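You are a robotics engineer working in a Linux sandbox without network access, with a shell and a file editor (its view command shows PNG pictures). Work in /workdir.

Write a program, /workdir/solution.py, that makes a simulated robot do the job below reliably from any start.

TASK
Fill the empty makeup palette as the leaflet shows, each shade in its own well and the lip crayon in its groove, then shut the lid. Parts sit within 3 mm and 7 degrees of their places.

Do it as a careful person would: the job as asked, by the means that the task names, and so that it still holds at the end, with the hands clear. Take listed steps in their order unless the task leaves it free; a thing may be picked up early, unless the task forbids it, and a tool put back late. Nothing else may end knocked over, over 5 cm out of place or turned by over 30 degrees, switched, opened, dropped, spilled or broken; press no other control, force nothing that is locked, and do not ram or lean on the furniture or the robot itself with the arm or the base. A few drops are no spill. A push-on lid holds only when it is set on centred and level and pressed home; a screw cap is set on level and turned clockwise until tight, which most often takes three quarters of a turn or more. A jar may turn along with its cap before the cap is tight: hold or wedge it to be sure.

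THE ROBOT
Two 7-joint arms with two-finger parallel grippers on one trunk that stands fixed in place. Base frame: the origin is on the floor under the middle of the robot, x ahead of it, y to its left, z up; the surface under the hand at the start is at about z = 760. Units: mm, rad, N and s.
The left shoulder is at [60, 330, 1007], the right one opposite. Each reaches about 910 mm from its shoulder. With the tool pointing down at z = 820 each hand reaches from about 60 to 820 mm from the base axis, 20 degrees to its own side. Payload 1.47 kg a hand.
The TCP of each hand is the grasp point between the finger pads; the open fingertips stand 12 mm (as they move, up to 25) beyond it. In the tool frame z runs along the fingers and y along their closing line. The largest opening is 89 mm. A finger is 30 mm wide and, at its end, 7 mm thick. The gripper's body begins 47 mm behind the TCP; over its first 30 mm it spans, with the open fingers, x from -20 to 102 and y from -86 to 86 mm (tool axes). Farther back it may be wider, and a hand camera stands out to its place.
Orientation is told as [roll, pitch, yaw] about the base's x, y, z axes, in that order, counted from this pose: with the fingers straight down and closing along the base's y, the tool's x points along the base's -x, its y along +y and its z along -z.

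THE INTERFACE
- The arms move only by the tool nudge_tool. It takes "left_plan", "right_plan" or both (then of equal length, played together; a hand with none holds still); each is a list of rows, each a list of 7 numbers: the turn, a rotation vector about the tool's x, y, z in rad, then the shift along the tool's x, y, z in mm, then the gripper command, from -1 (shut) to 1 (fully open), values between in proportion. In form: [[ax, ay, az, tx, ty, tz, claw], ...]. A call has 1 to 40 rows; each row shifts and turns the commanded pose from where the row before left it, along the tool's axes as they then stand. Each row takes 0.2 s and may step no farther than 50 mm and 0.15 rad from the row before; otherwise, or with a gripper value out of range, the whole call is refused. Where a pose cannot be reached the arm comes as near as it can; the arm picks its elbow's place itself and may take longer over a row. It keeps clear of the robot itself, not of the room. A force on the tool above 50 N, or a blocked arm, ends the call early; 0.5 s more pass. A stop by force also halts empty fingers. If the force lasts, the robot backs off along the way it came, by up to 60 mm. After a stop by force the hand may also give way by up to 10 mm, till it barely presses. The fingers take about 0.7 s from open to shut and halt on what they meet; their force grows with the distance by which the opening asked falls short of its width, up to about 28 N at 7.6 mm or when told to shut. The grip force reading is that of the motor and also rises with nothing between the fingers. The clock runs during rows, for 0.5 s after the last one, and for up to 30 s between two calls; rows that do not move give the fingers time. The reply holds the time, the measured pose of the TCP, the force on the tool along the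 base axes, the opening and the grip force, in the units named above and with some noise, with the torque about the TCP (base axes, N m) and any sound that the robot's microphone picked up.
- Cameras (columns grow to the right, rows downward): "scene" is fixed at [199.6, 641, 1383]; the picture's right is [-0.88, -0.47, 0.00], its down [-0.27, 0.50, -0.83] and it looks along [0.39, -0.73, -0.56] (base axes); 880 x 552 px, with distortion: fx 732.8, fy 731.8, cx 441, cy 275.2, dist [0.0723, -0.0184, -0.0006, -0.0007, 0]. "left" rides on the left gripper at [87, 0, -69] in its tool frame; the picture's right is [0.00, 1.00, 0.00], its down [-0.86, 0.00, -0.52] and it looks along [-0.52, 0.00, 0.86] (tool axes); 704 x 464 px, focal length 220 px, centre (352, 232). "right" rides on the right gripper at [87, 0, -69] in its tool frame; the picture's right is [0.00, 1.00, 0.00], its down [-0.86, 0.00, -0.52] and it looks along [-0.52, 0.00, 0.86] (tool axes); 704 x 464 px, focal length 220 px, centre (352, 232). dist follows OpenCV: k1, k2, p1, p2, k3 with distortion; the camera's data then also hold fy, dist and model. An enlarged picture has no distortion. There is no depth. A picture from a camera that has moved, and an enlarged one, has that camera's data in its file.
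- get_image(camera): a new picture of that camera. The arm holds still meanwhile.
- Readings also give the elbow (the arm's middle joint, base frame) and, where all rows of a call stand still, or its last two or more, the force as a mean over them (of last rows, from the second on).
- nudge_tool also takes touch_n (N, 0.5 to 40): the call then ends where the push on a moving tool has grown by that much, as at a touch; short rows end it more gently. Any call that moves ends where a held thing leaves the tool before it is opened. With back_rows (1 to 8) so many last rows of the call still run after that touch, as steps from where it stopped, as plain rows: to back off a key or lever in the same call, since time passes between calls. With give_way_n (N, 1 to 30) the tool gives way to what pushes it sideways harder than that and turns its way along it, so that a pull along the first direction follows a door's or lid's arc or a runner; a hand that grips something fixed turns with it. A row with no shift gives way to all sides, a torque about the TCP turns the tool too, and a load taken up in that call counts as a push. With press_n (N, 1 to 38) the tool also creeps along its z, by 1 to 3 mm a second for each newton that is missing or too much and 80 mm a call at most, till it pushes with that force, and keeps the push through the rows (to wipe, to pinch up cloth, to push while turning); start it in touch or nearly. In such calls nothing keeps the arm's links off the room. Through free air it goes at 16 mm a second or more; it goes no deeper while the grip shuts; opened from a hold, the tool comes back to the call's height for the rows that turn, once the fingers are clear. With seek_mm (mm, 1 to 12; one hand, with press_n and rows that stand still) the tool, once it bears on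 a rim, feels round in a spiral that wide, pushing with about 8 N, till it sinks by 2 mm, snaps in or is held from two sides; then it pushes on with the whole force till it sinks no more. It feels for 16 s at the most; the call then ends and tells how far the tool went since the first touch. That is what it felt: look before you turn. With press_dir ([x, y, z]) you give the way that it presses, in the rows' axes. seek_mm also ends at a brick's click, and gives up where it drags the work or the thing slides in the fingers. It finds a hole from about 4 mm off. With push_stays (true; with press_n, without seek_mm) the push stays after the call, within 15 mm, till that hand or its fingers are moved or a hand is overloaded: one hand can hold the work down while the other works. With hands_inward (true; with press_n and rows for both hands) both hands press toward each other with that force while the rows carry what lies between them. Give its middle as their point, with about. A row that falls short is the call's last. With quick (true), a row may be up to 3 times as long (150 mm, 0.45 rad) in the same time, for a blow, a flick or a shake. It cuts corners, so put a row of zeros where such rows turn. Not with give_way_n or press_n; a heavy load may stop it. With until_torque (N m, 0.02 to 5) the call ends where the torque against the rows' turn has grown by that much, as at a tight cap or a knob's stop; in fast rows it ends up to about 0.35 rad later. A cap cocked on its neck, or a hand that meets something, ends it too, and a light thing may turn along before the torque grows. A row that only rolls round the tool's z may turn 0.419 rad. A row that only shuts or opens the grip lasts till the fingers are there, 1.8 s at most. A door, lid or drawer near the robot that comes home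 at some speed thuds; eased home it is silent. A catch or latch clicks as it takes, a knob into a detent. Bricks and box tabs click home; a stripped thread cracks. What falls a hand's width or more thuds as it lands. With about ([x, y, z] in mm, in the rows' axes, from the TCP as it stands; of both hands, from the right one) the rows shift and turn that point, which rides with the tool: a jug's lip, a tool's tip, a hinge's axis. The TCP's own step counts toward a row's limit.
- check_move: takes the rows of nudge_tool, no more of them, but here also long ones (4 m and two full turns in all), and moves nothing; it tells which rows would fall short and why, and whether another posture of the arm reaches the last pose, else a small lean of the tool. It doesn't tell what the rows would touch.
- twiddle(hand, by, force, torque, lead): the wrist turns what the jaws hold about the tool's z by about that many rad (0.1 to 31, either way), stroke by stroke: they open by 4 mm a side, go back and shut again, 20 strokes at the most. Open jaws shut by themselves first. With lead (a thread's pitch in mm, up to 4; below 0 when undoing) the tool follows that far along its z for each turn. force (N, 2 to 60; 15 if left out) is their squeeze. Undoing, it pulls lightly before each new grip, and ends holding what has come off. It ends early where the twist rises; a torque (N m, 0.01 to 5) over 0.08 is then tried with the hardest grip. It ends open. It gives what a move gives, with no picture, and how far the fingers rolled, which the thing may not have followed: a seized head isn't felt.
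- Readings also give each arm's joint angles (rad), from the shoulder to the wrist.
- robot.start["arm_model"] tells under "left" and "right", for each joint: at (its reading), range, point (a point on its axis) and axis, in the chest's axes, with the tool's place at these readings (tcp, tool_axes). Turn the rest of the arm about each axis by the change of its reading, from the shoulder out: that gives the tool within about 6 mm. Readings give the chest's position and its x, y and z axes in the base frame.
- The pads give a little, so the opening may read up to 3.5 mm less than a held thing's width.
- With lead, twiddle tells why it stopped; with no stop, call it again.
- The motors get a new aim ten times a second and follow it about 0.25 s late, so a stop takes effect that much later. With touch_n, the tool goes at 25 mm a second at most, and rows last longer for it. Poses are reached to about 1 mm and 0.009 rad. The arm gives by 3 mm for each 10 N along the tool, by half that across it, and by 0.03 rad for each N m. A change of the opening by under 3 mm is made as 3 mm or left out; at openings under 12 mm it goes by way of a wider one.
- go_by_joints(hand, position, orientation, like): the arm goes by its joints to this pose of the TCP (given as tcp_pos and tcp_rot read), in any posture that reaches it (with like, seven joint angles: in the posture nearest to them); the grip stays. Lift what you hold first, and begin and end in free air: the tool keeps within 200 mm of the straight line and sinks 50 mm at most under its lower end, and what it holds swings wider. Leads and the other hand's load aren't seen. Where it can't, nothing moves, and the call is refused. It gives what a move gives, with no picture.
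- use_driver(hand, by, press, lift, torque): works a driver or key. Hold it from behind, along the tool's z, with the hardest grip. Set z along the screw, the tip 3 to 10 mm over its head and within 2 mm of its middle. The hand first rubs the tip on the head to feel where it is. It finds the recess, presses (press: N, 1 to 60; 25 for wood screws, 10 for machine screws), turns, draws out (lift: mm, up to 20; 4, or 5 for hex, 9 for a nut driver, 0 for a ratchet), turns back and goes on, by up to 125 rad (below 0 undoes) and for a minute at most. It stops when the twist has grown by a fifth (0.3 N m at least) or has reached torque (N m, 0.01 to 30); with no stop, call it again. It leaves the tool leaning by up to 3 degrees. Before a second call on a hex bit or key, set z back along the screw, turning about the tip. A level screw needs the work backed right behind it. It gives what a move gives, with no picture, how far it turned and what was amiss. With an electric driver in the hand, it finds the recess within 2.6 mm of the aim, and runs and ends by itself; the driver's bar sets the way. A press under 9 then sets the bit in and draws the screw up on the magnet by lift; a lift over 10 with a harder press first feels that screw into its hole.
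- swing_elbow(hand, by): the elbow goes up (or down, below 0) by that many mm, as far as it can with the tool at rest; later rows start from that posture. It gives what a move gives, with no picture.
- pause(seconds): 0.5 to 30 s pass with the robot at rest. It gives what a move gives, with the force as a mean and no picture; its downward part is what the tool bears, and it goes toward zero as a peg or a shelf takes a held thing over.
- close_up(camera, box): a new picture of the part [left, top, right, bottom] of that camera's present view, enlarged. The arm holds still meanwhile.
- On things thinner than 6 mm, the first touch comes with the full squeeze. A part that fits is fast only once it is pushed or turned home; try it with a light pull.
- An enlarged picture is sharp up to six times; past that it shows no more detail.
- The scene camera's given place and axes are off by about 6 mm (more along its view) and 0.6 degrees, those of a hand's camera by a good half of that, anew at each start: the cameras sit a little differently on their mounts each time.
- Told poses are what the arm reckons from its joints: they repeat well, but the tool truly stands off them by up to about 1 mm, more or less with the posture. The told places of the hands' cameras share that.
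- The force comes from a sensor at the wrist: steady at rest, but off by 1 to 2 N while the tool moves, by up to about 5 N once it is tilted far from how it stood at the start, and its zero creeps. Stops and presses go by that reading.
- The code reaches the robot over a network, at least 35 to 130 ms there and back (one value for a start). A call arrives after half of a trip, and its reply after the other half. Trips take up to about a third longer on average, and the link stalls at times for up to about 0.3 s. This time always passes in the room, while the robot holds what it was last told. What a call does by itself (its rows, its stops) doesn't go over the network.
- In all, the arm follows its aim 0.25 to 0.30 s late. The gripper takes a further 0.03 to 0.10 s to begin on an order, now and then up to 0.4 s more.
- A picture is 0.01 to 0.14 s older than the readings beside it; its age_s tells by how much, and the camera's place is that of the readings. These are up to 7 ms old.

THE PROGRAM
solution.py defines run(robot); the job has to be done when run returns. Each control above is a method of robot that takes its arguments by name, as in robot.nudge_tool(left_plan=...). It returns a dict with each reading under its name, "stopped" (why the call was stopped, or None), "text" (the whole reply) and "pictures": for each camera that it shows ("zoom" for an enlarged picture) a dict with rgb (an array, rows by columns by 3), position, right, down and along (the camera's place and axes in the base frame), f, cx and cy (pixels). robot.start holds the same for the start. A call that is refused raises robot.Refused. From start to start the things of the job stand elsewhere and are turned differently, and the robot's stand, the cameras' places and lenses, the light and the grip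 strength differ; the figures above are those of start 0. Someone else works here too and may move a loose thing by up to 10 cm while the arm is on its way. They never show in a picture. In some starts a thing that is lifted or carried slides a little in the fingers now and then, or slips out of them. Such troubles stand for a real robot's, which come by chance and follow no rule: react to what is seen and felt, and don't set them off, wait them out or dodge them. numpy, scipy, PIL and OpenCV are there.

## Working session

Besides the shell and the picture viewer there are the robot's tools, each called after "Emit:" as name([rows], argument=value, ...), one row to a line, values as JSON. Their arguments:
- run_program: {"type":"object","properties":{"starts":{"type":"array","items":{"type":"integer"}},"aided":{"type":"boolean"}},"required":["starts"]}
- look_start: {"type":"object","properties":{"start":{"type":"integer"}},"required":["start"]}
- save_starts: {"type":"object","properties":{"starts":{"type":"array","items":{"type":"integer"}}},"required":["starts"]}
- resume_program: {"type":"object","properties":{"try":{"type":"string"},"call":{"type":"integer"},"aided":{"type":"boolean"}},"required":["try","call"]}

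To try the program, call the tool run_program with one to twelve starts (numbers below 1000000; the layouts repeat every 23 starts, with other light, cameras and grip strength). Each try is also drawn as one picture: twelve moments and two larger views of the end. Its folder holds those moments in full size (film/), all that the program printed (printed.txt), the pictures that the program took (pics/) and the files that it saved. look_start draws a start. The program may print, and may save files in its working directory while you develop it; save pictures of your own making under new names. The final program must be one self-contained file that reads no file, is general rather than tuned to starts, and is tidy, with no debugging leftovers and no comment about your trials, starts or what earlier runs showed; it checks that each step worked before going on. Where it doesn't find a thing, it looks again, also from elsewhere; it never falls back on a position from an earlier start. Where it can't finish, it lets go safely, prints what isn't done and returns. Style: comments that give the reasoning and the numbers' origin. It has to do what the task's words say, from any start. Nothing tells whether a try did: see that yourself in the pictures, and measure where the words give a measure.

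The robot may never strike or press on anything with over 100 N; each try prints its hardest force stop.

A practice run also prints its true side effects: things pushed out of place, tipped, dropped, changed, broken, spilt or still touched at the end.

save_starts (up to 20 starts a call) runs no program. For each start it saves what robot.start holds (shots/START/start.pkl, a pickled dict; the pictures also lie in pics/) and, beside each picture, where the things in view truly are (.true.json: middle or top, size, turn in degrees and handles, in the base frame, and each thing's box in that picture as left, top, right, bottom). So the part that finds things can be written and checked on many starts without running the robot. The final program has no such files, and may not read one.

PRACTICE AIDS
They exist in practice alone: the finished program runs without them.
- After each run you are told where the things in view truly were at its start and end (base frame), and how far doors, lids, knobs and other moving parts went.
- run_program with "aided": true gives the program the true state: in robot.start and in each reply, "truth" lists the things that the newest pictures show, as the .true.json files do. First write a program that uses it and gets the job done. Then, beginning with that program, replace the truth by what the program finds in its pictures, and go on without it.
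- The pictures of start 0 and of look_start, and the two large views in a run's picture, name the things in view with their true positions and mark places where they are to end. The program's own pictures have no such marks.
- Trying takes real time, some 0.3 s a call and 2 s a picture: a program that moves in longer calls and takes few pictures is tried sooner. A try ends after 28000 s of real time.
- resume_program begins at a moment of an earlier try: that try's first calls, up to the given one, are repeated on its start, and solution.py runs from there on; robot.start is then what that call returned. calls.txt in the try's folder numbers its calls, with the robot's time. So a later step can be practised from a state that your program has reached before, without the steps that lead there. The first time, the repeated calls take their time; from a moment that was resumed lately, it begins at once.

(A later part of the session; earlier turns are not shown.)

View /workdir/v/a.png

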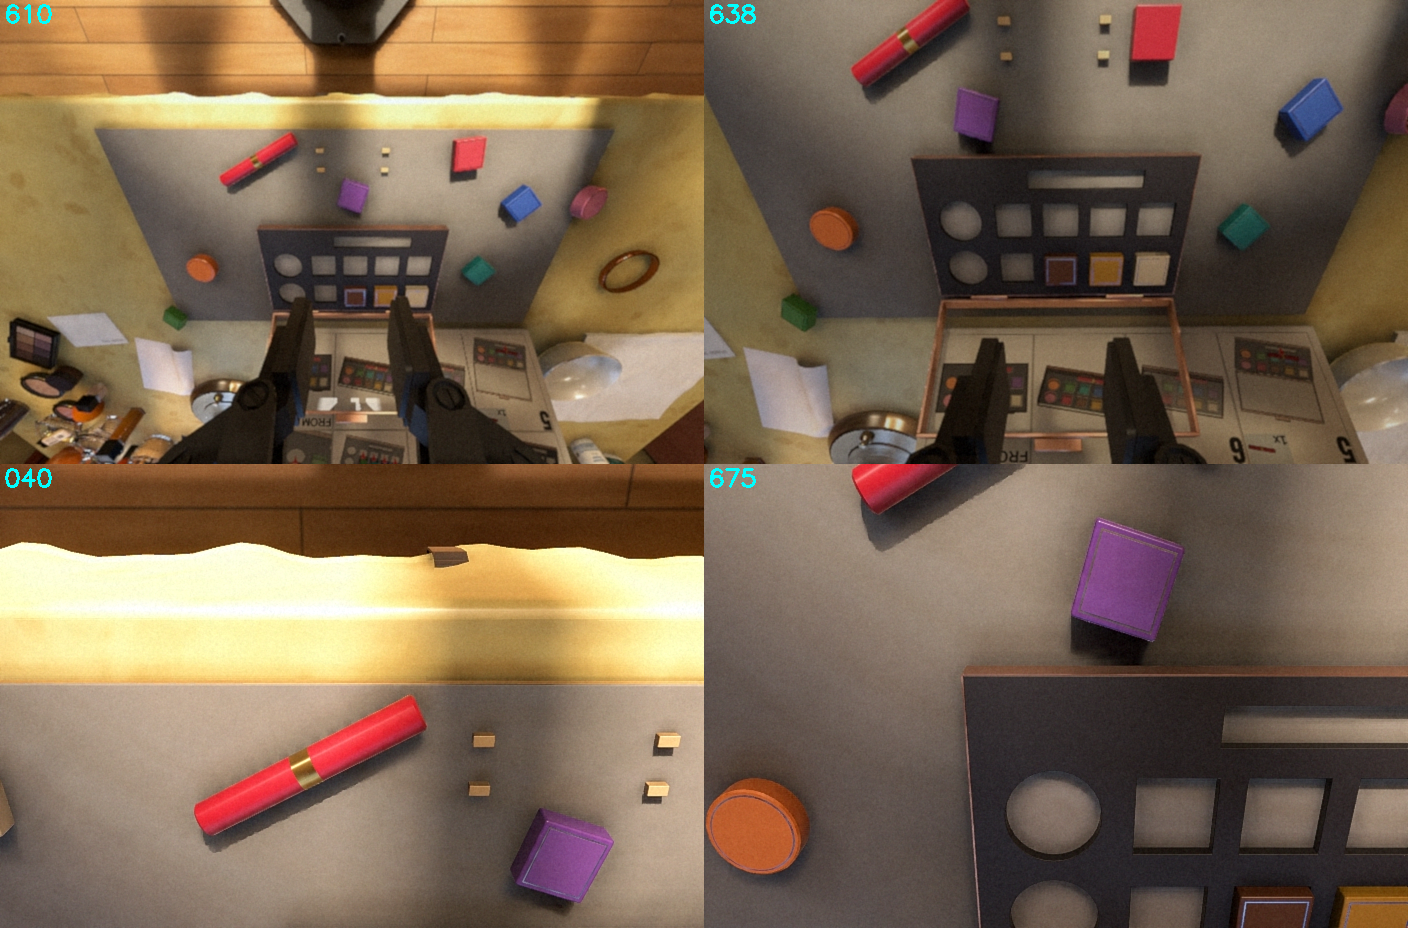

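```bash
cd /workdir && ls && wc -l src/*.py final.py && cat build.sh final.sh && cat x_drop.py
```

```text
__pycache__
base_exp.py
build.sh
c205.pkl
cal.pkl
colours.pkl
core.py
detour.pkl
dev.py
e1.py
e10.py
e11.py
e12.py
e13.py
e2.py
e3.py
e4.py
e5.py
e6.py
e7.py
e8.py
e9.py
ed.py
final.py
final.sh
final_v55.py
final_v61.py
geofit.py
lg.py
mk_res2.py
mk_resume.py
mk_rows.py
mont.py
names.py
only.pkl
picat.py
pics
runs
sd.sh
shots
show.py
solution.py
src
src_v51
src_v54
src_v61
st.sh
start0
t1.py
t_101.py
t_101b.py
t_205.py
t_205b.py
t_205c.py
t_205d.py
t_73.png
t_73.py
t_76.png
t_76.py
t_a.py
t_b.py
t_c.py
t_case.py
t_col.py
t_cr.py
t_cr2.py
t_d.py
t_detour.py
t_detour2.py
t_detour3.py
t_dump.py
t_e.py
t_es.py
t_f.py
t_fp.py
t_fp.txt
t_fuzz.py
t_g.py
t_h.py
t_i.py
t_j.py
t_k.py
t_l.py
t_leaf.py
t_leaf0.py
t_lid.py
t_line.py
t_m.py
t_n.py
t_o.py
t_p.py
t_pan.py
t_plan.py
t_q.py
t_r.py
t_route.py
t_s.py
t_search.py
t_tu.png
t_tu.py
t_tv.py
t_tv_true.txt
t_tw.py
t_u.py
t_v.py
t_w.py
t_wb.py
t_wb2.py
t_wb3.py
t_wb4.py
t_x.py
truth.py
v
wb.pkl
x_drop.py
x_gather.py
   130 src/a_head.py
   267 src/b_fit.py
   365 src/c_find.py
    60 src/d_leaflet.py
   397 src/e_plan.py
   135 src/f_arm.py
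   333 src/g_scene.py
   487 src/h_job.py
    85 src/z_dev.py
  2140 final.py
  4399 total
#!/bin/sh
cat src/[a-z]_*.py > core.py
cp core.py solution.py
#!/bin/sh
# the program without its logging
cat src/[a-y]_*.py | grep -v '^ *say(' > final.py


# ---- experiment: drop parts on the way ----
_travel, _rng, _dropped = Arm.travel, None, {}
P_DROP, P_TUMBLE, MOST = 0.45, 0.5, 5


def _dropping(self, route, step):
    global _rng
    if _rng is None:
        _rng = np.random.default_rng(int(abs(self.first_view.rgb.sum())) + SALT)
    if self.part is None or sum(_dropped.values()) >= MOST or _rng.random() > (0.8 if self.part.kind == "crayon" and not _dropped.get("crayon") else P_DROP):
        return _travel(self, route, step)
    legs = [between(a, b, step, 0.12)[1:] for a, b in zip([self.aim, *route], route)]
    leg = _rng.choice(len(legs), p=np.array([len(x) for x in legs]) / sum(len(x) for x in legs))
    _travel(self, route[:leg], step)
    stances, k = legs[leg], _rng.integers(len(legs[leg]))
    spin = self.part.kind != "crayon" and _rng.random() < P_TUMBLE
    _dropped[self.part.kind] = _dropped.get(self.part.kind, 0) + (self.part.kind != "crayon" or 0.01)
    if spin:    # let it go at a steep lean, so that it tumbles
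        self.play(list(stances[:k + 1]) + [stances[k]] * 2)
        pose = self.pose
        goal = stance_of(self.hand, shifted(pose @ frame(axes=turn(-_rng.uniform(0.6, 0.95) * EY)), 12 * EZ), self.reading("joint angles")[6])
        if np.isfinite(strain(self.hand, goal)[0]) and room_round(between(self.aim, goal, 5, 0.05), hand_points(45), JOB[0].solids(without=[self.part], margin=4)).min() > 3:
            self.move(goal, 30, rest=2)
        self.open_to(60)
    else:
        poses = poses_of([self.aim, *stances[:k + 3]][:41])
        steps = [inverse(a) @ b for a, b in zip(poses, poses[1:])]
        rows = [np.r_[turn_vector(s[:3, :3]), s[:3, 3], -1 if i < k else 2 * (breadth(self.part.kind) + 10) / WIDEST - 1].tolist() for i, s in enumerate(steps)]
        self.reply = self.robot.nudge_tool(**{self.hand + "_plan": rows})
        self.aim, self.opening = self.stance, 50
    self.open_to(0)
    say("DROP", self.part.kind, spin, self.pose[:3, 3], self.width, self.reply["time"])
    raise Trouble("dropped on purpose")


JOB, SALT = [], 1
_init = Job.__init__
Job.__init__ = lambda self, robot: (JOB.append(self), _init(self, robot))[1]
Arm.travel = _dropping
_overlook = Scene.overlook


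def _capped(self, *a, **k):
    if max(arm.reply["time"] for arm in self.arms.values()) > 3200:
        raise RuntimeError("harness time cap")
    return _overlook(self, *a, **k)


Scene.overlook = _capped
```

```bash
cd /workdir && cat src/a_head.py src/b_fit.py
```

```text
"""Fill the makeup palette as its leaflet shows, then shut the lid.

The hand cameras do all the seeing. Each thing is found by fitting its known outline to a picture;
the palette doubles as the target that calibrates the cameras' mounts. A part is measured again in
the fingers, in the same picture as its well, so that the errors of arm and camera cancel where the
fit is tight. Every move is first checked against a box model of the hand and the room.

Units are mm, rad and N. A pose is a 4 x 4 matrix, in the base frame unless said otherwise.
"""
import collections
import contextlib
import functools
import itertools

import cv2
import numpy as np
from scipy.optimize import least_squares, linear_sum_assignment
from scipy.sparse.csgraph import dijkstra
from scipy.spatial.transform import Rotation

# ---------------------------------------------------------------------------------------------
# The things, as measured in enlarged pictures
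# ---------------------------------------------------------------------------------------------

TABLE = 760.0               # given with the task
BOARD = TABLE + 6           # the palette and most parts lie on a 6 mm board
DECK = BOARD + 14           # the palette's dark top

# The palette's frame: origin in the middle of the deck, x toward the hinge, z up.
CASE_HALF = (64.0, 116.0)
WELL_DEPTH = 6.0
PLAY = 0.6                  # between a part and each wall of its well
HINGE_X = 66.0
LID_LENGTH = 130.0          # from the hinge to the front edge
LID_THICKNESS = 12.0
RAIL = 3.0                  # width of the frame round the lid's glass
TAB_LENGTH = 12.0           # the tab stands out from the middle of the front edge
TAB_HALF = 18.0
LID_OPEN = np.radians(120)  # against its stop
LID_UPRIGHT = np.radians(85)    # here its weight is right over the hinge
LID_FALLS = np.radians(55)      # lower down, the hinge's friction doesn't hold it

# Half sizes of the parts. A part's frame has its origin in the middle and z up; the crayon lies along y.
HALF = {"square": (15.0, 15.0, 7.0), "round": (18.0, 18.0, 7.0), "crayon": (7.0, 47.5, 7.0)}
FILLET = 1.1                # radius of the parts' rounded edges
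LINE = {"square": 12.6, "round": 15.8}      # from a pan's axis to the silver line on its top
LINE_Z = 7.25               # that line is a wire which stands a little proud
BAND = 4.1                  # half the width of the gold band round the crayon's middle

# Kind and middle of each well, in the order of the leaflet's steps: hinge row, front row, blushes, crayon.
COLUMNS = (88.0, 46.0, 4.0, -38.0)
WELLS = ([("square", 35.0, y) for y in COLUMNS] + [("square", -11.0, y) for y in COLUMNS]
         + [("round", 35.0, -85.0), ("round", -11.0, -85.0), ("crayon", -46.0, 25.0)])
CRAYON_WELL = 10

# The leaflet leans back on its stand. Its frame is that of its drawing "from above", laid like the palette's.
LEAFLET_LEAN = np.radians(31.5)
DRAWING_SCALE = 0.393
DRAWING_Z = TABLE + 62
LEAFLET_BOX = ((-75, -62, -25), (240, 366, 0))


# ---------------------------------------------------------------------------------------------
# Poses
# ---------------------------------------------------------------------------------------------

EX, EY, EZ = np.eye(3)


def frame(position=(0, 0, 0), axes=np.eye(3)):
    pose = np.eye(4)
    pose[:3, :3], pose[:3, 3] = axes, position
    return pose


def turn(vector):
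    """The rotation matrix of a rotation vector."""
    return cv2.Rodrigues(np.asarray(vector, float))[0]


def turn_vector(axes):
    return Rotation.from_matrix(axes).as_rotvec()


def level(x, y, z, yaw=0.0):
    return frame((x, y, z), turn(yaw * EZ))


def inverse(pose):
    return frame(-pose[:3, 3] @ pose[:3, :3], pose[:3, :3].T)


def apply(pose, points):
    return np.asarray(points, float) @ pose[:3, :3].T + pose[:3, 3]


def shifted(pose, by):
    return frame(pose[:3, 3] + by, pose[:3, :3])


def unit(vectors):
    return vectors / np.maximum(np.linalg.norm(vectors, axis=-1, keepdims=True), 1e-9)


def wrap(angle, period=2 * np.pi):
    return (angle + period / 2) % period - period / 2


def yaw_of(pose):
    return np.arctan2(pose[1, 0], pose[0, 0])


def tilt_of(pose):
    return np.arccos(np.clip(pose[2, 2], -1, 1))


def gap(a, b):
    """The level distance between two poses."""
    return np.linalg.norm(a[:2, 3] - b[:2, 3])


def seat_of(case, well):
    """The pose of a part that sits in this well."""
    kind, x, y = WELLS[well]
    return case @ frame((x, y, HALF[kind][2] - WELL_DEPTH))


def lid_pose(case, angle):
    """The lid's frame: origin on the hinge, x from the tab toward the hinge, z out through the glass."""
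    return case @ frame((HINGE_X, 0, 0), turn(angle * EY))


# ---------------------------------------------------------------------------------------------
# Pictures, and fitting outlines to them
# ---------------------------------------------------------------------------------------------

class View:
    """A hand camera's picture. `mount` is the camera's true pose in the frame of its told one."""

    def __init__(self, picture, mount):
        axes = np.column_stack([picture[name] for name in ("right", "down", "along")])
        self.told = frame(picture["position"], Rotation.from_matrix(axes).as_matrix())
        self.pose = self.told @ mount
        self.f = picture["f"]
        self.centre = np.array([picture["cx"], picture["cy"]]) - 0.5
        self.rgb = np.asarray(picture["rgb"], np.float32)
        # In logarithms an edge is about as strong in the shade as in the sun; the 25 grey levels
        # keep the grain of dark places down.
        self.log = cv2.GaussianBlur(np.log(self.rgb + 25), (0, 0), 0.7)

    @property
    def eye(self):
        return self.pose[:3, 3]

    def project(self, points):
        local = (points - self.eye) @ self.pose[:3, :3]
        return local[..., :2] / np.maximum(local[..., 2:], 1.0) * self.f + self.centre

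    def scale(self, points):
        """Pixels per mm at these points."""
        return self.f / np.maximum((points - self.eye) @ self.pose[:3, 2], 1.0)

    def on_plane(self, pixels, plane):
        """Where these pixels' rays meet the xy plane of a pose, in that pose's x and y."""
        camera = inverse(plane) @ self.pose
        rays = np.c_[(pixels - self.centre) / self.f, np.ones(len(pixels))] @ camera[:3, :3].T
        return camera[:2, 3] - rays[:, :2] * camera[2, 3] / rays[:, 2:]

    def colour(self, plane, half):
        """The colour of a square in the middle of the xy plane of a pose; black where it is out of the picture."""
        patch = np.stack(np.meshgrid(*[np.linspace(-half, half, 10)] * 2, [0]), -1)[:, :, 0]
        colours = sample(self.rgb, self.project(apply(plane, patch)))
        return np.zeros(3) if np.isnan(colours).all() else np.nanmedian(colours, axis=(0, 1))

    def flattened(self, plane, half, step):
        """The picture as it lies on the xy plane of a pose: rows go with x, columns with y."""
        x, y = (np.arange(-h, h + step / 2, step) for h in half)
        points = apply(plane, np.stack([*np.meshgrid(x, y, indexing="ij"), np.zeros((len(x), len(y)))], -1))
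        blur = 0.4 * step * self.scale(plane[:3, 3])
        image = cv2.GaussianBlur(self.log, (0, 0), min(blur, 4.0)) if blur > 0.7 else self.log
        return sample(image, self.project(points)), points


def sample(image, pixels):
    """The image at a 2-D array of pixel places; NaN outside it."""
    if not pixels.size:
        return np.empty(pixels.shape[:2] + image.shape[2:])
    return cv2.remap(image, pixels.astype(np.float32), None, cv2.INTER_LINEAR,
                     borderMode=cv2.BORDER_CONSTANT, borderValue=(np.nan,) * 3)


# What an outline's point looks like: a step of any colour, one from dark to light, the end of something
# red, or a thin line.
LOOKS = STEP, RISE, RED_END, THIN_LINE = range(4)
FAINTEST = np.array([0.05, 0.07, 0.09, 0.035])  # of each, in log colour: about three times the grain


def redness(log):
    """High for pure reds, and about zero or less for wood, gold, orange and purple."""
    red, green, blue = np.moveaxis(log, -1, 0)
    return red - np.maximum(green, blue) - np.maximum(green - blue, 0)


def strength(look, before, at, after):
    """How much three colours in a row have this look."""
    step = np.linalg.norm(after - before, axis=-1)
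    if look == STEP:
        return step
    if look == RISE:
        return (after - before).mean(-1)
    if look == RED_END:
        return redness(before) - redness(after)
    # A line is a detour between its two sides, which gloss may make quite unlike each other.
    return (np.linalg.norm(at - before, axis=-1) + np.linalg.norm(after - at, axis=-1) - step) / 2


def ring(kind, half, count, share=0.8):
    """Points round a circle or a rectangle (sparing its corners) at z = 0, with their outward normals."""
    if kind == "round":
        angles = np.arange(count) * 2 * np.pi / count
        out = np.c_[np.cos(angles), np.sin(angles), np.zeros(count)]
        return out * half[0], out
    points, out = [], []
    for axis, side in itertools.product((0, 1), (-1, 1)):
        normal, along = np.eye(3)[axis] * side, np.eye(3)[1 - axis]
        for t in np.linspace(-share, share, max(4, round(count / 2 * half[1 - axis] / (half[0] + half[1])))):
            points.append(normal * half[axis] + along * t * half[1 - axis])
            out.append(normal)
    return np.array(points), np.array(out)


def silhouette(points, tangents, face_a, face_b, eye, look=STEP):
    """Of points on a rounded edge between two faces, those that bound the body as seen from `eye`."""
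    sight = eye - points
    across = unit(np.cross(tangents, sight))
    across *= np.sign((across * (face_a + face_b)).sum(1))[:, None]
    seen = ((sight * face_a).sum(1) > 0) != ((sight * face_b).sum(1) > 0)
    return (points + FILLET * across)[seen], tangents[seen], across[seen], look


# An outline is a function of the eye's place in the thing's frame. It gives groups of
# (points, tangents, directions across the edge, look).

def pan_outline(kind):
    half = np.array(HALF[kind]) - FILLET
    line, line_out = ring(kind, (LINE[kind],) * 2, 64, 0.85)
    rim, out = ring(kind, half, 48)
    along, up = np.cross(EZ, out), np.tile(EZ, (len(rim), 1))
    corners = np.array([(x, y, z) for x in (-1, 1) for y in (-1, 1) for z in np.linspace(-0.7, 0.7, 5)])

    def outline(eye):
        # Seen from low down, the far side of the line runs into the pan's edge.
        apart = (unit(eye - line) * line_out).sum(1) > -0.72
        groups = [(line[apart] + LINE_Z * EZ, np.cross(EZ, line_out[apart]), line_out[apart], THIN_LINE),
                  silhouette(rim + half[2] * EZ, along, out, up, eye),
                  silhouette(rim - half[2] * EZ, along, out, -up, eye)]
        if kind == "square":
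            groups.append(silhouette(corners * half, up[:len(corners)], corners * EX, corners * EY, eye))
        return groups
    return outline


def crayon_outline(eye):
    radius, half_length, _ = HALF["crayon"]
    toward = unit(eye * (1, 0, 1))
    sideways = np.cross(EY, toward)
    grazing = radius / np.linalg.norm(eye * (1, 0, 1))
    spine = np.outer(np.outer((-1, 1), np.linspace(BAND + 2, half_length - 4, 14)), EY)
    angles = np.arange(40) * np.pi / 20
    angles = angles[np.abs(np.sin(angles)) < 0.8]
    around = np.outer(np.cos(angles), toward) + np.outer(np.sin(angles), sideways)
    near = around[around @ toward > 0]
    groups = []
    for side in (-1, 1):
        # The lacquer mirrors the table where it is seen at a grazing angle: on the last 0.25 mm of
        # each flank, and on an end's face, whose far edge then is a step of any colour.
        out = np.tile(grazing * toward + side * np.sqrt(1 - grazing ** 2) * sideways, (len(spine), 1))
        groups.append((spine + (radius - 0.25) * out, np.tile(EY, (len(spine), 1)), out, RED_END))
        endways = np.tile(side * EY, (len(around), 1))
        facing = unit(eye - side * half_length * EY) @ endways[0]
        if not 0 < facing < 0.2:
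            rim = around * (radius - FILLET) + (half_length - FILLET) * endways
            groups.append(silhouette(rim, np.cross(EY, around), around, endways, eye, STEP if facing > 0 else RED_END))
        groups.append((near * radius + side * BAND * EY, np.cross(EY, near), -endways[:len(near)], RED_END))
    return groups


def case_outline(filled=()):
    """The deck's free edges, the rims of the empty wells' light floors, and the seated pans."""
    rings = [ring(kind, np.add(HALF[kind], 0 if well in filled else PLAY), 96 if kind == "crayon" else 40, 0.75)
             for well, (kind, _, _) in enumerate(WELLS)]
    points = np.vstack([rim + (x, y, 0) for (rim, _), (_, x, y) in zip(rings, WELLS)])
    inward = -np.vstack([out for _, out in rings])
    wells = np.concatenate([np.full(len(rim), well) for well, (rim, _) in enumerate(rings)])
    empty = ~np.isin(wells, list(filled))
    pan = ~empty & (wells != CRAYON_WELL) & (np.arange(len(wells)) % 2 == 0)    # they have play, so count for less
    along = np.cross(EZ, inward)
    tops = points + FILLET * inward + (2 * HALF["square"][2] - WELL_DEPTH - FILLET) * EZ
    edge, out = ring("square", np.subtract(CASE_HALF, 0.3), 120, 0.95)   # inside the thin copper shell
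    edge, out = edge[out[:, 0] < 0.5], out[out[:, 0] < 0.5]

    def outline(eye):
        # Where a well's dark wall faces the eye, the light floor begins at the wall's foot.
        # Seen at a grazing angle the wall shines, and is left out.
        facing = (unit(eye - points) * inward).sum(1)
        rim = points - np.outer(facing > 0, (WELL_DEPTH - 0.5) * EZ)
        plain = empty & ((facing < 0) | (facing > 0.2))
        foot = pan & (facing < -0.1)
        return [(edge, np.cross(EZ, out), out, RISE),
                (rim[plain], along[plain], inward[plain], RISE),
                (points[foot], along[foot], inward[foot], STEP),
                silhouette(tops[pan], along[pan], -inward[pan], np.tile(EZ, (pan.sum(), 1)), eye)]
    return outline


OUTLINES = {"square": pan_outline("square"), "round": pan_outline("round"), "crayon": crayon_outline}


class Matches:
    """Where the points of an outline show in a picture, searched up to `reach` mm across the edge."""

    def __init__(self, view, outline, pose, reach, hiding=()):
        groups = outline(apply(inverse(pose), view.eye))
        seen = in_sight(apply(pose, np.vstack([group[0] for group in groups])), view.eye, hiding)
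        self.points, self.tangents, across = (np.vstack([group[i] for group in groups])[seen] for i in range(3))
        self.look = np.concatenate([np.full(len(group[0]), group[3]) for group in groups])[seen]
        self.view = view
        world = apply(pose, self.points)
        pixels, self.scale = view.project(world), view.scale(world)
        along = unit(view.project(apply(pose, self.points + self.tangents)) - pixels)
        self.normals = along[:, ::-1] * (1, -1)
        outward = view.project(apply(pose, self.points + across)) - pixels
        self.normals *= np.where((outward * self.normals).sum(1) < 0, -1, 1)[:, None]

        shares = np.linspace(-1, 1, 41)
        offsets = np.outer(np.maximum(reach * self.scale, 2.0), shares)
        # Neighbours are compared just outside the 0.8 mm line, or across an edge's blur.
        span = np.where(self.look == THIN_LINE, np.maximum(0.8 * self.scale, 2.0), 1.3)[:, None]

        def colours(at):
            places = pixels[:, None] + at[..., None] * self.normals[:, None]
            return np.mean([sample(view.log, places + t * along[:, None]) for t in (-1.5, 0, 1.5)], axis=0)

        profile = colours(offsets - span), colours(offsets), colours(offsets + span)
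        response = np.choose(self.look[:, None], [strength(look, *profile) for look in LOOKS])
        self.in_view = ~np.isnan(response).any(1)
        response = np.nan_to_num(response)
        peak = np.zeros_like(response, bool)
        peak[:, 1:-1] = (response[:, 1:-1] >= response[:, :-2]) & (response[:, 1:-1] > response[:, 2:])
        peak &= response > FAINTEST[self.look][:, None]
        # A near peak wins over a far one unless that is much stronger.
        best = (peak * np.sqrt(np.abs(response)) * (1 - 0.5 * shares ** 2)).argmax(1)
        self.found = peak.any(1) & self.in_view
        self.pixels = pixels + offsets[np.arange(len(best)), best][:, None] * self.normals

    def errors(self, pose):
        """How far each point lies from its match, in mm."""
        off = self.view.project(apply(pose, self.points)) - self.pixels
        return (off * self.normals).sum(1) / self.scale

    def hits(self, pose, within=0.4):
        """Which points lie on their matches."""
        return self.found & (np.abs(self.errors(pose)) < np.maximum(within, 0.9 / self.scale))

    def share(self, pose, look):
        """The share of the points of this look that lie on their matches; a few hits don't count."""
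        return self.hits(pose)[self.look == look].sum() / max((self.look == look).sum(), 16)


def moved(pose, change):
    """The pose after a shift and a turn, both in its own axes."""
    return pose @ frame(change[:3], turn(change[3:]))


def solve(errors, pose, prior, spread, noise):
    """Robust Gauss-Newton on a pose. `spread` is how far each of its six numbers may be from `prior`."""
    probes = np.diag([1e-2] * 3 + [1e-4] * 3)
    for _ in range(4):
        error = errors(pose)
        slope = np.column_stack([(errors(moved(pose, probe)) - error) / probe.sum() for probe in probes])
        # Neighbouring points share their errors, so each counts as no better than 0.5 mm.
        weight = 1 / (1 + (error / noise) ** 2) / max(noise, 0.5) ** 2
        off = inverse(prior) @ pose
        off = np.r_[off[:3, 3], cv2.Rodrigues(off[:3, :3].copy())[0].ravel()]
        firmness = 1 / np.square(spread)
        pose = moved(pose, -np.linalg.solve(slope.T * weight @ slope + np.diag(firmness),
                                            slope.T @ (weight * error) + firmness * off))
    return pose


def fit(view, outline, pose, spread, reaches, prior=None, hiding=()):
    """Fit an outline to a picture with ever narrower searches. Gives the pose and the last matches."""
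    prior = pose if prior is None else prior
    for reach in reaches:
        matches = Matches(view, outline, pose, reach, hiding)
        pose = solve(lambda p: matches.errors(p)[matches.found], pose, prior, spread, reach / 4)
    return pose, matches
```

```bash
cd /workdir && cat src/c_find.py src/d_leaflet.py
```

```text
# ---------------------------------------------------------------------------------------------
# Finding the palette
# ---------------------------------------------------------------------------------------------

LYING = (20, 20, 0.02, 1e-4, 1e-4, 0.3)     # spread of a pose that can only slide and turn on the board


def best_match(image, draw, angles):
    """Correlate an image with draw(angle) = (template, mask). Gives (score, row, column, angle)."""
    best = (-1.0, 0, 0, 0.0)
    for angle in angles:
        template, mask = draw(angle)
        template = (template - template[mask].mean()) * mask
        mask = mask.astype(np.float32)
        total, power, product = (cv2.filter2D(a, -1, b, borderType=cv2.BORDER_CONSTANT)
                                 for a, b in ((image, mask), (image ** 2, mask), (image, template)))
        # The floor under the variance keeps blank places from scoring.
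        variance = np.maximum(power - total ** 2 / mask.sum(), 0) + 0.03 ** 2 * mask.sum()
        score = product / np.sqrt(variance * (template ** 2).sum())
        row, column = np.unravel_index(score.argmax(), score.shape)
        best = max(best, (float(score[row, column]), row, column, angle))
    return best


def turned_grid(radius, step, angle):
    """A square grid of places, as x and y in a frame that is turned by this angle."""
    axis = np.arange(-round(radius / step), round(radius / step) + 1) * step
    x, y = np.meshgrid(axis, axis, indexing="ij")
    return x * np.cos(angle) + y * np.sin(angle), y * np.cos(angle) - x * np.sin(angle)


def inside_well(well, x, y, margin):
    kind, at_x, at_y = WELLS[well]
    if kind == "round":
        return np.hypot(x - at_x, y - at_y) < HALF[kind][0] + margin
    return (np.abs(x - at_x) < HALF[kind][0] + margin) & (np.abs(y - at_y) < HALF[kind][1] + margin)


def search_case(view, filled=(), angles=np.radians(np.arange(0, 360, 4))):
    """The palette's rough pose: the place that best looks like a dark deck with light wells."""
    step = 3.0
    flat, points = view.flattened(frame((620, 0, DECK - 2)), (330, 420), step)
    grey = flat.mean(-1)
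    grey = np.where(np.isnan(grey), np.nanmedian(grey), grey)
    grey = np.clip(grey - cv2.GaussianBlur(grey, (0, 0), 25 / step), -0.4, 0.4)

    def draw(angle):
        x, y = turned_grid(140, step, angle)
        mask = (np.abs(x + 4) < CASE_HALF[0] + 4) & (np.abs(y) < CASE_HALF[1] + 8)
        light = (x < -CASE_HALF[0]) | (np.abs(y) > CASE_HALF[1])
        for well in range(len(WELLS)):
            light |= inside_well(well, x, y, 0)
            if well in filled:
                mask &= ~inside_well(well, x, y, 3)
        return light.astype(np.float32), mask

    _, row, column, angle = best_match(grey, draw, angles)
    return level(*points[row, column, :2], DECK, angle)


def fit_case(view, rough, filled=(), spread=LYING, reaches=(10, 7, 4, 2, 1.2), hiding=()):
    """The palette's pose from a rough one, or None where too little of its outline is there."""
    hiding = [*hiding, *(Solid.of_part(WELLS[well][0], seat_of(rough, well), -0.3) for well in filled)]
    pose, matches = fit(view, case_outline(filled), rough, spread, reaches, hiding=hiding)
    hits = matches.hits(pose, PLAY + 0.2 if filled else 0.4)
    lengthwise = np.abs(matches.tangents @ EY) > 0.7
    enough = min((hits & lengthwise).sum(), (hits & ~lengthwise).sum()) >= 10
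    return pose if enough and hits.sum() > 0.5 * matches.in_view.sum() else None


def lid_angle(view, case):
    """The angle at which the open lid's frame best shows as bars that differ from both their sides, or None."""
    front, side = RAIL - LID_LENGTH, CASE_HALF[1] - RAIL
    rails = [(np.linspace((front, 25 * s, 0), (front, 110 * s, 0), 16), -EX) for s in (-1, 1)]
    rails += [(np.linspace((-120, side * s, 0), (-60, side * s, 0), 10), s * EY) for s in (-1, 1)]
    sections = np.vstack([line[:, None] + [w * RAIL * out + h * LID_THICKNESS * EZ for w in (0, 1) for h in (0, 1)]
                          for line, out in rails])
    along = np.vstack([np.tile(np.cross(EZ, out), (len(line), 1)) for line, out in rails])

    def score(angle):
        lid = lid_pose(case, angle)
        corners = view.project(apply(lid, sections))
        middle = corners.mean(1)
        normal = unit(view.project(apply(lid, sections.mean(1) + along)) - middle)[:, ::-1] * (1, -1)
        half = np.abs(((corners - middle[:, None]) * normal[:, None]).sum(-1)).max(1, keepdims=True)
        offsets = np.hstack([-half - 2, -np.maximum(half - 1.5, 0), np.maximum(half - 1.5, 0), half + 2])
        colours = sample(view.log, middle[:, None] + offsets[..., None] * normal[:, None])
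        steps = np.linalg.norm(colours[:, (0, 3)] - colours[:, (1, 2)], axis=-1).min(1)
        copper = (colours[:, 1:3, 0] - colours[:, 1:3, 1]).mean(1) > 0.1
        return (np.minimum(np.nan_to_num(steps) / 0.3, 1) * (0.5 + 0.5 * copper)).mean()

    best, angle = max((score(angle), angle) for angle in np.arange(LID_FALLS, LID_OPEN + 0.07, 0.004))
    say("  lid seen", np.degrees(angle), best)
    return min(angle, LID_OPEN) if best > 0.55 else None


def calibrate(sightings, case):
    """(the palette's pose, each camera's mount, the worst misfit in mm) from pictures taken from several places.

    `sightings` maps each hand to its pairs of (told camera pose, palette's pose in that camera's frame).
    The deck is known to be level and at DECK.
    """
    hands = list(sightings)
    corners = np.array([(x, y, 0) for x in (-45, 45) for y in (-90, 90)])
    spread = np.tile([2.5] * 3 + [0.004] * 3, len(hands))   # the mounts' stated scatter, for each axis

    def unpack(numbers):
        mounts = {hand: moved(np.eye(4), numbers[3 + 6 * i:9 + 6 * i]) for i, hand in enumerate(hands)}
        return case @ level(numbers[0], numbers[1], 0, numbers[2]), mounts

    def errors(numbers):    # in mm, which is about how truly the arm knows its pose
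        pose, mounts = unpack(numbers)
        return np.concatenate([(apply(told @ mounts[hand] @ seen, corners) - apply(pose, corners)).ravel()
                               for hand in hands for told, seen in sightings[hand]] + [numbers[3:] / spread])

    best = least_squares(errors, np.zeros(3 + 6 * len(hands)), loss="soft_l1", x_scale="jac")
    return (*unpack(best.x), np.abs(best.fun[:-len(spread)]).max())


# ---------------------------------------------------------------------------------------------
# Finding the parts
# ---------------------------------------------------------------------------------------------

BURNT = 225     # the cameras' white may lie as low as this


class Part:
    """A pan or the crayon where it was last seen. `quality` is 3 where all of its outline showed."""

    def __init__(self, kind, pose, colour, quality):
        self.kind, self.pose, self.quality, self.colours = kind, pose, quality, [colour]

    def absorb(self, seen):
        """Take in a new sighting of the same part."""
        self.pose = seen.pose
        self.colours += seen.colours

    @property
    def tumbled(self):
        return self.kind != "crayon" and tilt_of(self.pose) > 0.8

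    @property
    def burnt(self):
        """Whether it was seen only where sunlight burns its colour out."""
        return np.max(self.colours, axis=1).min() > BURNT

    @property
    def shade(self):
        return np.median([shade(colour) for colour in self.colours if self.burnt or max(colour) <= BURNT], axis=0)

    def may_be(self, other):
        return self.burnt or other.burnt or np.linalg.norm(self.shade - other.shade) < 0.5


ANYHOW = (20, 20, 8, 0.3, 0.3, 2.0)     # spread of a loose part's pose: it may lean on the board's edge
WELL_SEEN = 2.3     # wrong fits reach a quality of about 2
SILHOUETTE_SEEN = 0.56      # pans score 0.6 to 0.9, empty wells and shadows about 0.5 at most


def trace_line(view, top):
    """Pixels of the first thin line met on rays from the middle of `top`, with their angles and radii."""
    angles = np.arange(72) * np.pi / 36
    radii = np.arange(3.0, 26.0, 0.2)
    out = np.c_[np.cos(angles), np.sin(angles), np.zeros(len(angles))]
    rays, beside = out[:, None] * radii[:, None], np.cross(EZ, out)[:, None]
    pixels = view.project(apply(top, rays))
    colours = np.mean([sample(view.log, view.project(apply(top, rays + t * beside))) for t in (-0.5, 0, 0.5)], axis=0)
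    span = int(np.ceil(max(1.0, 2.2 / view.scale(top[:3, 3])) / 0.2))
    response = np.nan_to_num(strength(THIN_LINE, colours[:, :-2 * span], colours[:, span:-span], colours[:, 2 * span:]))
    response = cv2.GaussianBlur(response, (5, 1), 0)
    grain = np.percentile(response[:, :15], 95)     # the rays' first 3 mm are plain
    floor = np.maximum(max(FAINTEST[THIN_LINE], 1.7 * grain), 0.25 * response.max(1, keepdims=True))
    peak = (response > floor) & (response >= cv2.dilate(response, np.ones((1, 7), np.uint8)))
    met = np.flatnonzero(peak.any(1))
    first = peak.argmax(1)[met] + span
    return pixels[met, first], angles[met], radii[first]


def fit_pan(view, kind, start, prior, spread, reaches, hiding):
    """The pan whose outline lies within reach of that of `start`, as a Part, or None."""
    pose, matches = fit(view, OUTLINES[kind], start, spread, reaches, prior, hiding)
    line, edge = matches.share(pose, THIN_LINE), matches.share(pose, STEP)
    facing = unit(view.eye - pose[:3, 3]) @ pose[:3, 2]     # seen edge-on, the line would fit any straight edge
    if line < 0.6 or edge < 0.3 or facing < 0.15:
        return None
    return Part(kind, pose, view.colour(pose @ frame(LINE_Z * EZ), 9), 2 * line + edge)


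def traced_pans(view, rough, kinds=("square", "round"), spread=ANYHOW, hiding=()):
    """The fits of each kind to a pan whose top covers the middle of the top of `rough`."""
    to_top = frame(LINE_Z * EZ)
    pixels, _, _ = trace_line(view, rough @ to_top)
    if len(pixels) < 30:
        return
    # Tracing again from the line's own middle spreads the points evenly round it.
    middle = np.percentile(view.on_plane(pixels, rough @ to_top), (12, 88), axis=0).mean(0)
    centred = rough @ frame((*middle, 0))
    pixels, angles, radii = trace_line(view, centred @ to_top)
    if len(pixels) < 30:
        return
    bulge = np.clip(radii - np.median(radii), -3, 3) @ np.exp(4j * angles)
    for kind in kinds:
        def errors(pose):
            at = view.on_plane(pixels, pose @ to_top)
            return (np.abs(at).max(1) if kind == "square" else np.linalg.norm(at, axis=1)) - LINE[kind]

        # A square's corners are where the traced line bulges.
        yaw = wrap(np.angle(bulge) / 4 + np.pi / 4, np.pi / 2) if kind == "square" and spread[5] > 0.5 else 0
        prior, pose = rough @ level(0, 0, 0, yaw), centred @ level(0, 0, 0, yaw)
        free = (*spread[:5], spread[5] if kind == "square" else 1e-3)
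        for noise in (1.5, 0.5):
            pose = solve(errors, pose, prior, free, noise)
        if (np.abs(errors(pose)) < 0.7).sum() >= 30:
            yield fit_pan(view, kind, pose, prior, free, (1.2, 0.8, 0.6), hiding)


def best_seen(fits):
    """The best of some fits, or None. A later one has to be clearly better than an earlier one."""
    best = None
    for seen in filter(None, fits):
        if seen.quality > (best.quality + 0.1 if best else WELL_SEEN):
            best = seen
    return best


def plain_patches(view, middle, half):
    """(place, radius, colour) of each patch in a rectangle of the table that could be a face of a pan."""
    step = 0.5
    flat, points = view.flattened(frame((*middle, BOARD + 13)), np.add(half, 24), step)
    outside = np.isnan(flat).any(-1)
    smooth = cv2.GaussianBlur(np.nan_to_num(flat), (0, 0), 1.0)
    slope = np.sqrt(sum((cv2.Sobel(smooth, -1, *order) ** 2).sum(-1) for order in ((1, 0), (0, 1))))
    edges = (slope > 4 * np.median(slope[~outside])) if not outside.all() else outside
    _, labels, stats, _ = cv2.connectedComponentsWithStats(edges.astype(np.uint8))
    edges = (stats[:, cv2.CC_STAT_AREA] > 25)[labels] & edges | outside
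    room = cv2.distanceTransform((~edges).astype(np.uint8), cv2.DIST_L2, 5) * step
    peaks = (room >= cv2.dilate(room, np.ones((25, 25), np.uint8))) & (room > 4) & (room < 19)
    patches = []
    for place, radius, log in sorted(zip(points[peaks], room[peaks], smooth[peaks]), key=lambda peak: -peak[1]):
        if (np.abs(place[:2] - middle) <= half).all() and all(np.linalg.norm(place - p[0]) >= 8 for p in patches):
            patches.append((place, radius, np.exp(log) - 24))
    return patches


def search_pans(view, patches):
    """The pans that lie face up at these patches. Inside its line, a top has room for a circle of 7 mm radius."""
    pans = []
    for place in (place for place, radius, _ in patches if radius > 7):
        pan = best_seen(traced_pans(view, frame(place - HALF["square"][2] * EZ)))
        if pan and pan.quality > 2.5 and all(gap(pan.pose, other.pose) > 15 for other in pans):
            pans.append(pan)
    return pans


def pan_edges(kind):
    """Points on all edges of a pan, and the normals of the two faces that meet at each."""
    half = np.subtract(HALF[kind], 0.4)     # what the rounding takes off
    rim, out = ring(kind, half, 16, 0.7)
    up = np.tile(EZ, (len(rim), 1))
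    corners = np.array(list(itertools.product((-1, 1), (-1, 1), (-0.5, 0.5))))
    upright = {"square": (corners * half, corners * EX, corners * EY),
               "round": (rim, out @ turn(np.pi / 16 * EZ), out @ turn(-np.pi / 16 * EZ))}[kind]
    return [np.vstack(rows) for rows in zip((rim + half[2] * EZ, out, up), (rim - half[2] * EZ, out, -up), upright)]


def fit_tumbled(views, colours, kind, place, solids):
    """(score, pose) of a pan that lies any way up near a place, by its silhouette and its colour in each view.

    Each point of the silhouette scores up to 1: half for a step across it, half for the colour ending there.
    The best of many random poses climb in ever smaller steps. A pan's middle keeps 7 mm from every solid,
    of which 3 mm are left for errors.
    """
    points, face_a, face_b = pan_edges(kind)
    images = []
    for view, colour in zip(views, colours):
        off = view.log - np.log(colour + 25)
        brighter = off.mean(-1)     # light and shade change this more than the tint
        unlike = np.square((off - brighter[..., None]) / 0.3).sum(-1) + np.square(brighter / 0.5)
        images.append(np.dstack([view.log, np.exp(-unlike)]).astype(np.float32))

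    def scores(axes, middles, span):
        total = 0
        for view, image in zip(views, images):
            sight = (view.eye - middles)[:, None] @ axes - points
            a, b = ((sight * face).sum(-1, keepdims=True) for face in (face_a, face_b))
            across = span * unit(np.abs(b) * face_a + np.abs(a) * face_b)
            inner, outer = (sample(image, view.project(at @ axes.transpose(0, 2, 1) + middles[:, None]))
                            for at in (points - across, points + across))
            change, bounding = np.nan_to_num(inner - outer), (a * b)[..., 0] < 0
            step = np.minimum(np.linalg.norm(change[..., :3], axis=-1) / 0.3, 1)
            total += ((step + change[..., 3]) / 2 * bounding).sum(1) / bounding.sum(1) / len(views)
        return total * np.all([solid.distances(middles) > 4 for solid in solids], axis=0)

    random = np.random.default_rng(0)
    axes, middles = Rotation.random(4000, random).as_matrix(), place + random.uniform(-16, 16, (4000, 3))
    best = np.argsort(-scores(axes, middles, 5))[:40]
    for size in np.geomspace(4, 0.2, 24):
        changes = random.normal(0, size / 1.5, (800, 6)) * (np.arange(800) % 20 > 0)[:, None]
        axes = Rotation.from_rotvec(changes[:, 3:] / 12).as_matrix() @ axes[best.repeat(20)]
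        middles = middles[best.repeat(20)] + changes[:, :3]
        score = scores(axes, middles, 0.4 + size)
        best = score.reshape(40, 20).argmax(1) + np.arange(0, 800, 20)
    return score.max(), frame(middles[score.argmax()], axes[score.argmax()])


def fit_crayon(view, rough, spread=(10, 20, 4, 0.1, 1e-3, 0.3), hiding=()):
    """The crayon as a Part, or None."""
    # Its tilt is weakly seen, so that is set free only once the rest fits.
    pose, _ = fit(view, crayon_outline, rough, (*spread[:3], 0.01, *spread[4:]), (7, 5, 3), hiding=hiding)
    pose, matches = fit(view, crayon_outline, pose, spread, (3, 2, 1.2, 0.8, 0.6), rough, hiding)
    hits = matches.hits(pose)
    along = np.abs(matches.points[:, 1])
    band, end = np.isclose(along, BAND), along > HALF["crayon"][1] - 2
    # A highlight may run along the crayon, so the reddest of several lines counts.
    body = np.stack(np.meshgrid(np.linspace(-40, 40, 17), (-4, 0, 4), 0), -1)[:, :, 0, (1, 0, 2)]
    red = np.nan_to_num(redness(sample(view.log, view.project(apply(pose, body))))).max(0) > 0.35
    # The band needn't show: between the fingers it lies in deep shade. One end is enough.
    quality = 1.5 * (hits[~band & ~end].mean() + min(hits[end].sum() / 10, 1))
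    return Part("crayon", pose, (1, 1, 1), quality) if red.mean() > 0.5 else None   # its shade doesn't matter


def rough_crayon(view, middle, half):
    """The pose of a red bar with no red round it near a rectangle of the table, or None."""
    step = 1.5
    flat, points = view.flattened(frame((*middle, BOARD + 7)), np.add(half, 60), step)
    red = np.clip(np.nan_to_num(redness(flat)) - 0.25, 0, 0.4).astype(np.float32)
    radius, half_length, _ = HALF["crayon"]

    def draw(angle):
        x, y = turned_grid(60, step, angle)
        bar = (np.abs(x) < radius) & (np.abs(y) < half_length)
        return bar.astype(np.float32), (np.abs(x) < radius + 9) & (np.abs(y) < half_length + 9)

    score, row, column, angle = best_match(red, draw, np.radians(np.arange(0, 180, 3)))
    return level(*points[row, column], angle) if score > 0.65 else None


def fit_part(view, kind, rough, spread=ANYHOW, hiding=()):
    """The part of this kind near a rough pose, or None. It is first looked for just there, and at that tilt."""
    free = np.array(spread, float)
    free[{"crayon": 4, "round": 5, "square": []}[kind]] = 1e-3      # a turn about its own axis can't be seen
    firm = np.minimum(free, (20, 20, 1.0, 0.01, 0.01, 0.1))
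    if kind == "crayon":
        return best_seen(fit_crayon(view, rough, loose, hiding) for loose in (firm, np.minimum(free, 6 * firm)))
    start, _ = fit(view, OUTLINES[kind], rough, firm, (3, 2), hiding=hiding)
    return best_seen([fit_pan(view, kind, start, rough, free, (1.2, 0.8, 0.6), hiding),
                      fit_pan(view, kind, rough, rough, free, (5, 4, 3, 2, 1.2, 0.8, 0.6), hiding),
                      *traced_pans(view, rough, (kind,), spread, hiding)])


def bare_board(view, case):
    """Places round the palette, and how far each is from anything but plain board."""
    step = 2.0
    flat, points = view.flattened(frame((case[0, 3] - 80, case[1, 3], BOARD)), (150, 290), step)
    # Shadows change the brightness but hardly the tint; pegs, parts and the board's rim make sharp steps.
    tint = np.exp(flat) - 24
    tint /= tint.mean(-1, keepdims=True)
    from_case = Solid(case, (-64, -116, -14), (64, 116, 0)).distances(points.reshape(-1, 3)).reshape(points.shape[:2])
    board = np.nanmedian(tint[(from_case > 15) & (from_case < 40)], axis=0)
    sharp = np.linalg.norm(flat - cv2.GaussianBlur(flat, (0, 0), 2.0), axis=-1)
    plain = (np.linalg.norm(tint - board, axis=-1) < 0.22) & (sharp < 0.1) & (from_case > 0)
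    plain[[0, -1]] = plain[:, [0, -1]] = False
    return points, cv2.distanceTransform(plain.astype(np.uint8), cv2.DIST_L2, 5) * step


# ---------------------------------------------------------------------------------------------
# Reading the leaflet
# ---------------------------------------------------------------------------------------------

LEANING = frame(axes=turn((LEAFLET_LEAN - np.pi / 2) * EY))     # the leaflet's frame in an upright one


def drawing_outline(_eye):
    """In the upright frame: a fit that keeps the leaflet's foot level tells its yaw far better than a free one."""
    edge, out = ring("square", np.multiply(CASE_HALF, DRAWING_SCALE), 72, 0.9)
    return [(apply(LEANING, edge), apply(LEANING, np.cross(EZ, out)), apply(LEANING, out), RISE)]


def search_drawing(view, case):
    """The rough place of the drawing "from above": an upright dark deck with coloured wells, on light paper."""
    step = 1.0

    def draw(angle):
        x, y = np.divide(turned_grid(56, step, angle), DRAWING_SCALE)
        wells = np.any([inside_well(well, x, y, -1) for well in range(len(WELLS))], axis=0)
        paper = (np.abs(x) > CASE_HALF[0]) | (np.abs(y) > CASE_HALF[1])
        mask = (np.abs(x) < CASE_HALF[0] + 22) & (np.abs(y) < CASE_HALF[1] + 6)
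        return (paper + 0.6 * wells).astype(np.float32), mask

    found = []
    for behind in range(100, 220, 20):
        plane = level(case[0, 3] + behind, case[1, 3], DRAWING_Z) @ LEANING
        flat, points = view.flattened(plane, (90, 260), step)
        bright = flat.max(-1)
        bright = np.where(np.isnan(bright), np.nanmedian(bright), bright)
        score, row, column, _ = best_match(bright, draw, np.radians((-4, 0, 4)))
        found.append((score, behind, points[row, column]))
    return max(found)[2]


def read_drawing(view, place):
    """(share of the outline that fits, the leaflet's pose, each pan's colour), or None where a well isn't seen."""
    upright, matches = fit(view, drawing_outline, frame(place), (30, 20, 20, 1e-3, 0.02, 0.1), (4, 3, 2, 1, 0.6))
    share, pose = matches.share(upright, RISE), upright @ LEANING
    patch = np.stack(np.meshgrid(*[np.linspace(-8, 8, 7)] * 2, [0]), -1)[:, :, 0]

    def seen(x, y):
        return sample(view.rgb, view.project(apply(pose, (patch + (x, y, 0)) * DRAWING_SCALE))).reshape(-1, 3)

    wells = np.array([seen(x, y) for _, x, y in WELLS[:10]])
    # A well is of one colour unless the lid's frame crosses it.
    if share < 0.7 or not np.log(wells + 25).std(1).max() < 0.1:
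        return None
    # The bare paper above and below the drawing tells the colour of the light.
    paper = np.nanmedian(np.vstack([seen(x, y) for x in (-95, 95) for y in (-80, -40, 40, 80)]), axis=0)
    return share, pose, np.median(wells, axis=1) / paper


def shade(colour):
    """A colour as a point in the plane. Hue counts most: sunlight changes brightness and bleaches."""
    red, green, blue = np.asarray(colour, float) / max(*colour, 1e-3)
    point = np.array([red - (green + blue) / 2, (green - blue) * np.sqrt(0.75)])
    return point / (np.linalg.norm(point) + 0.15)
```

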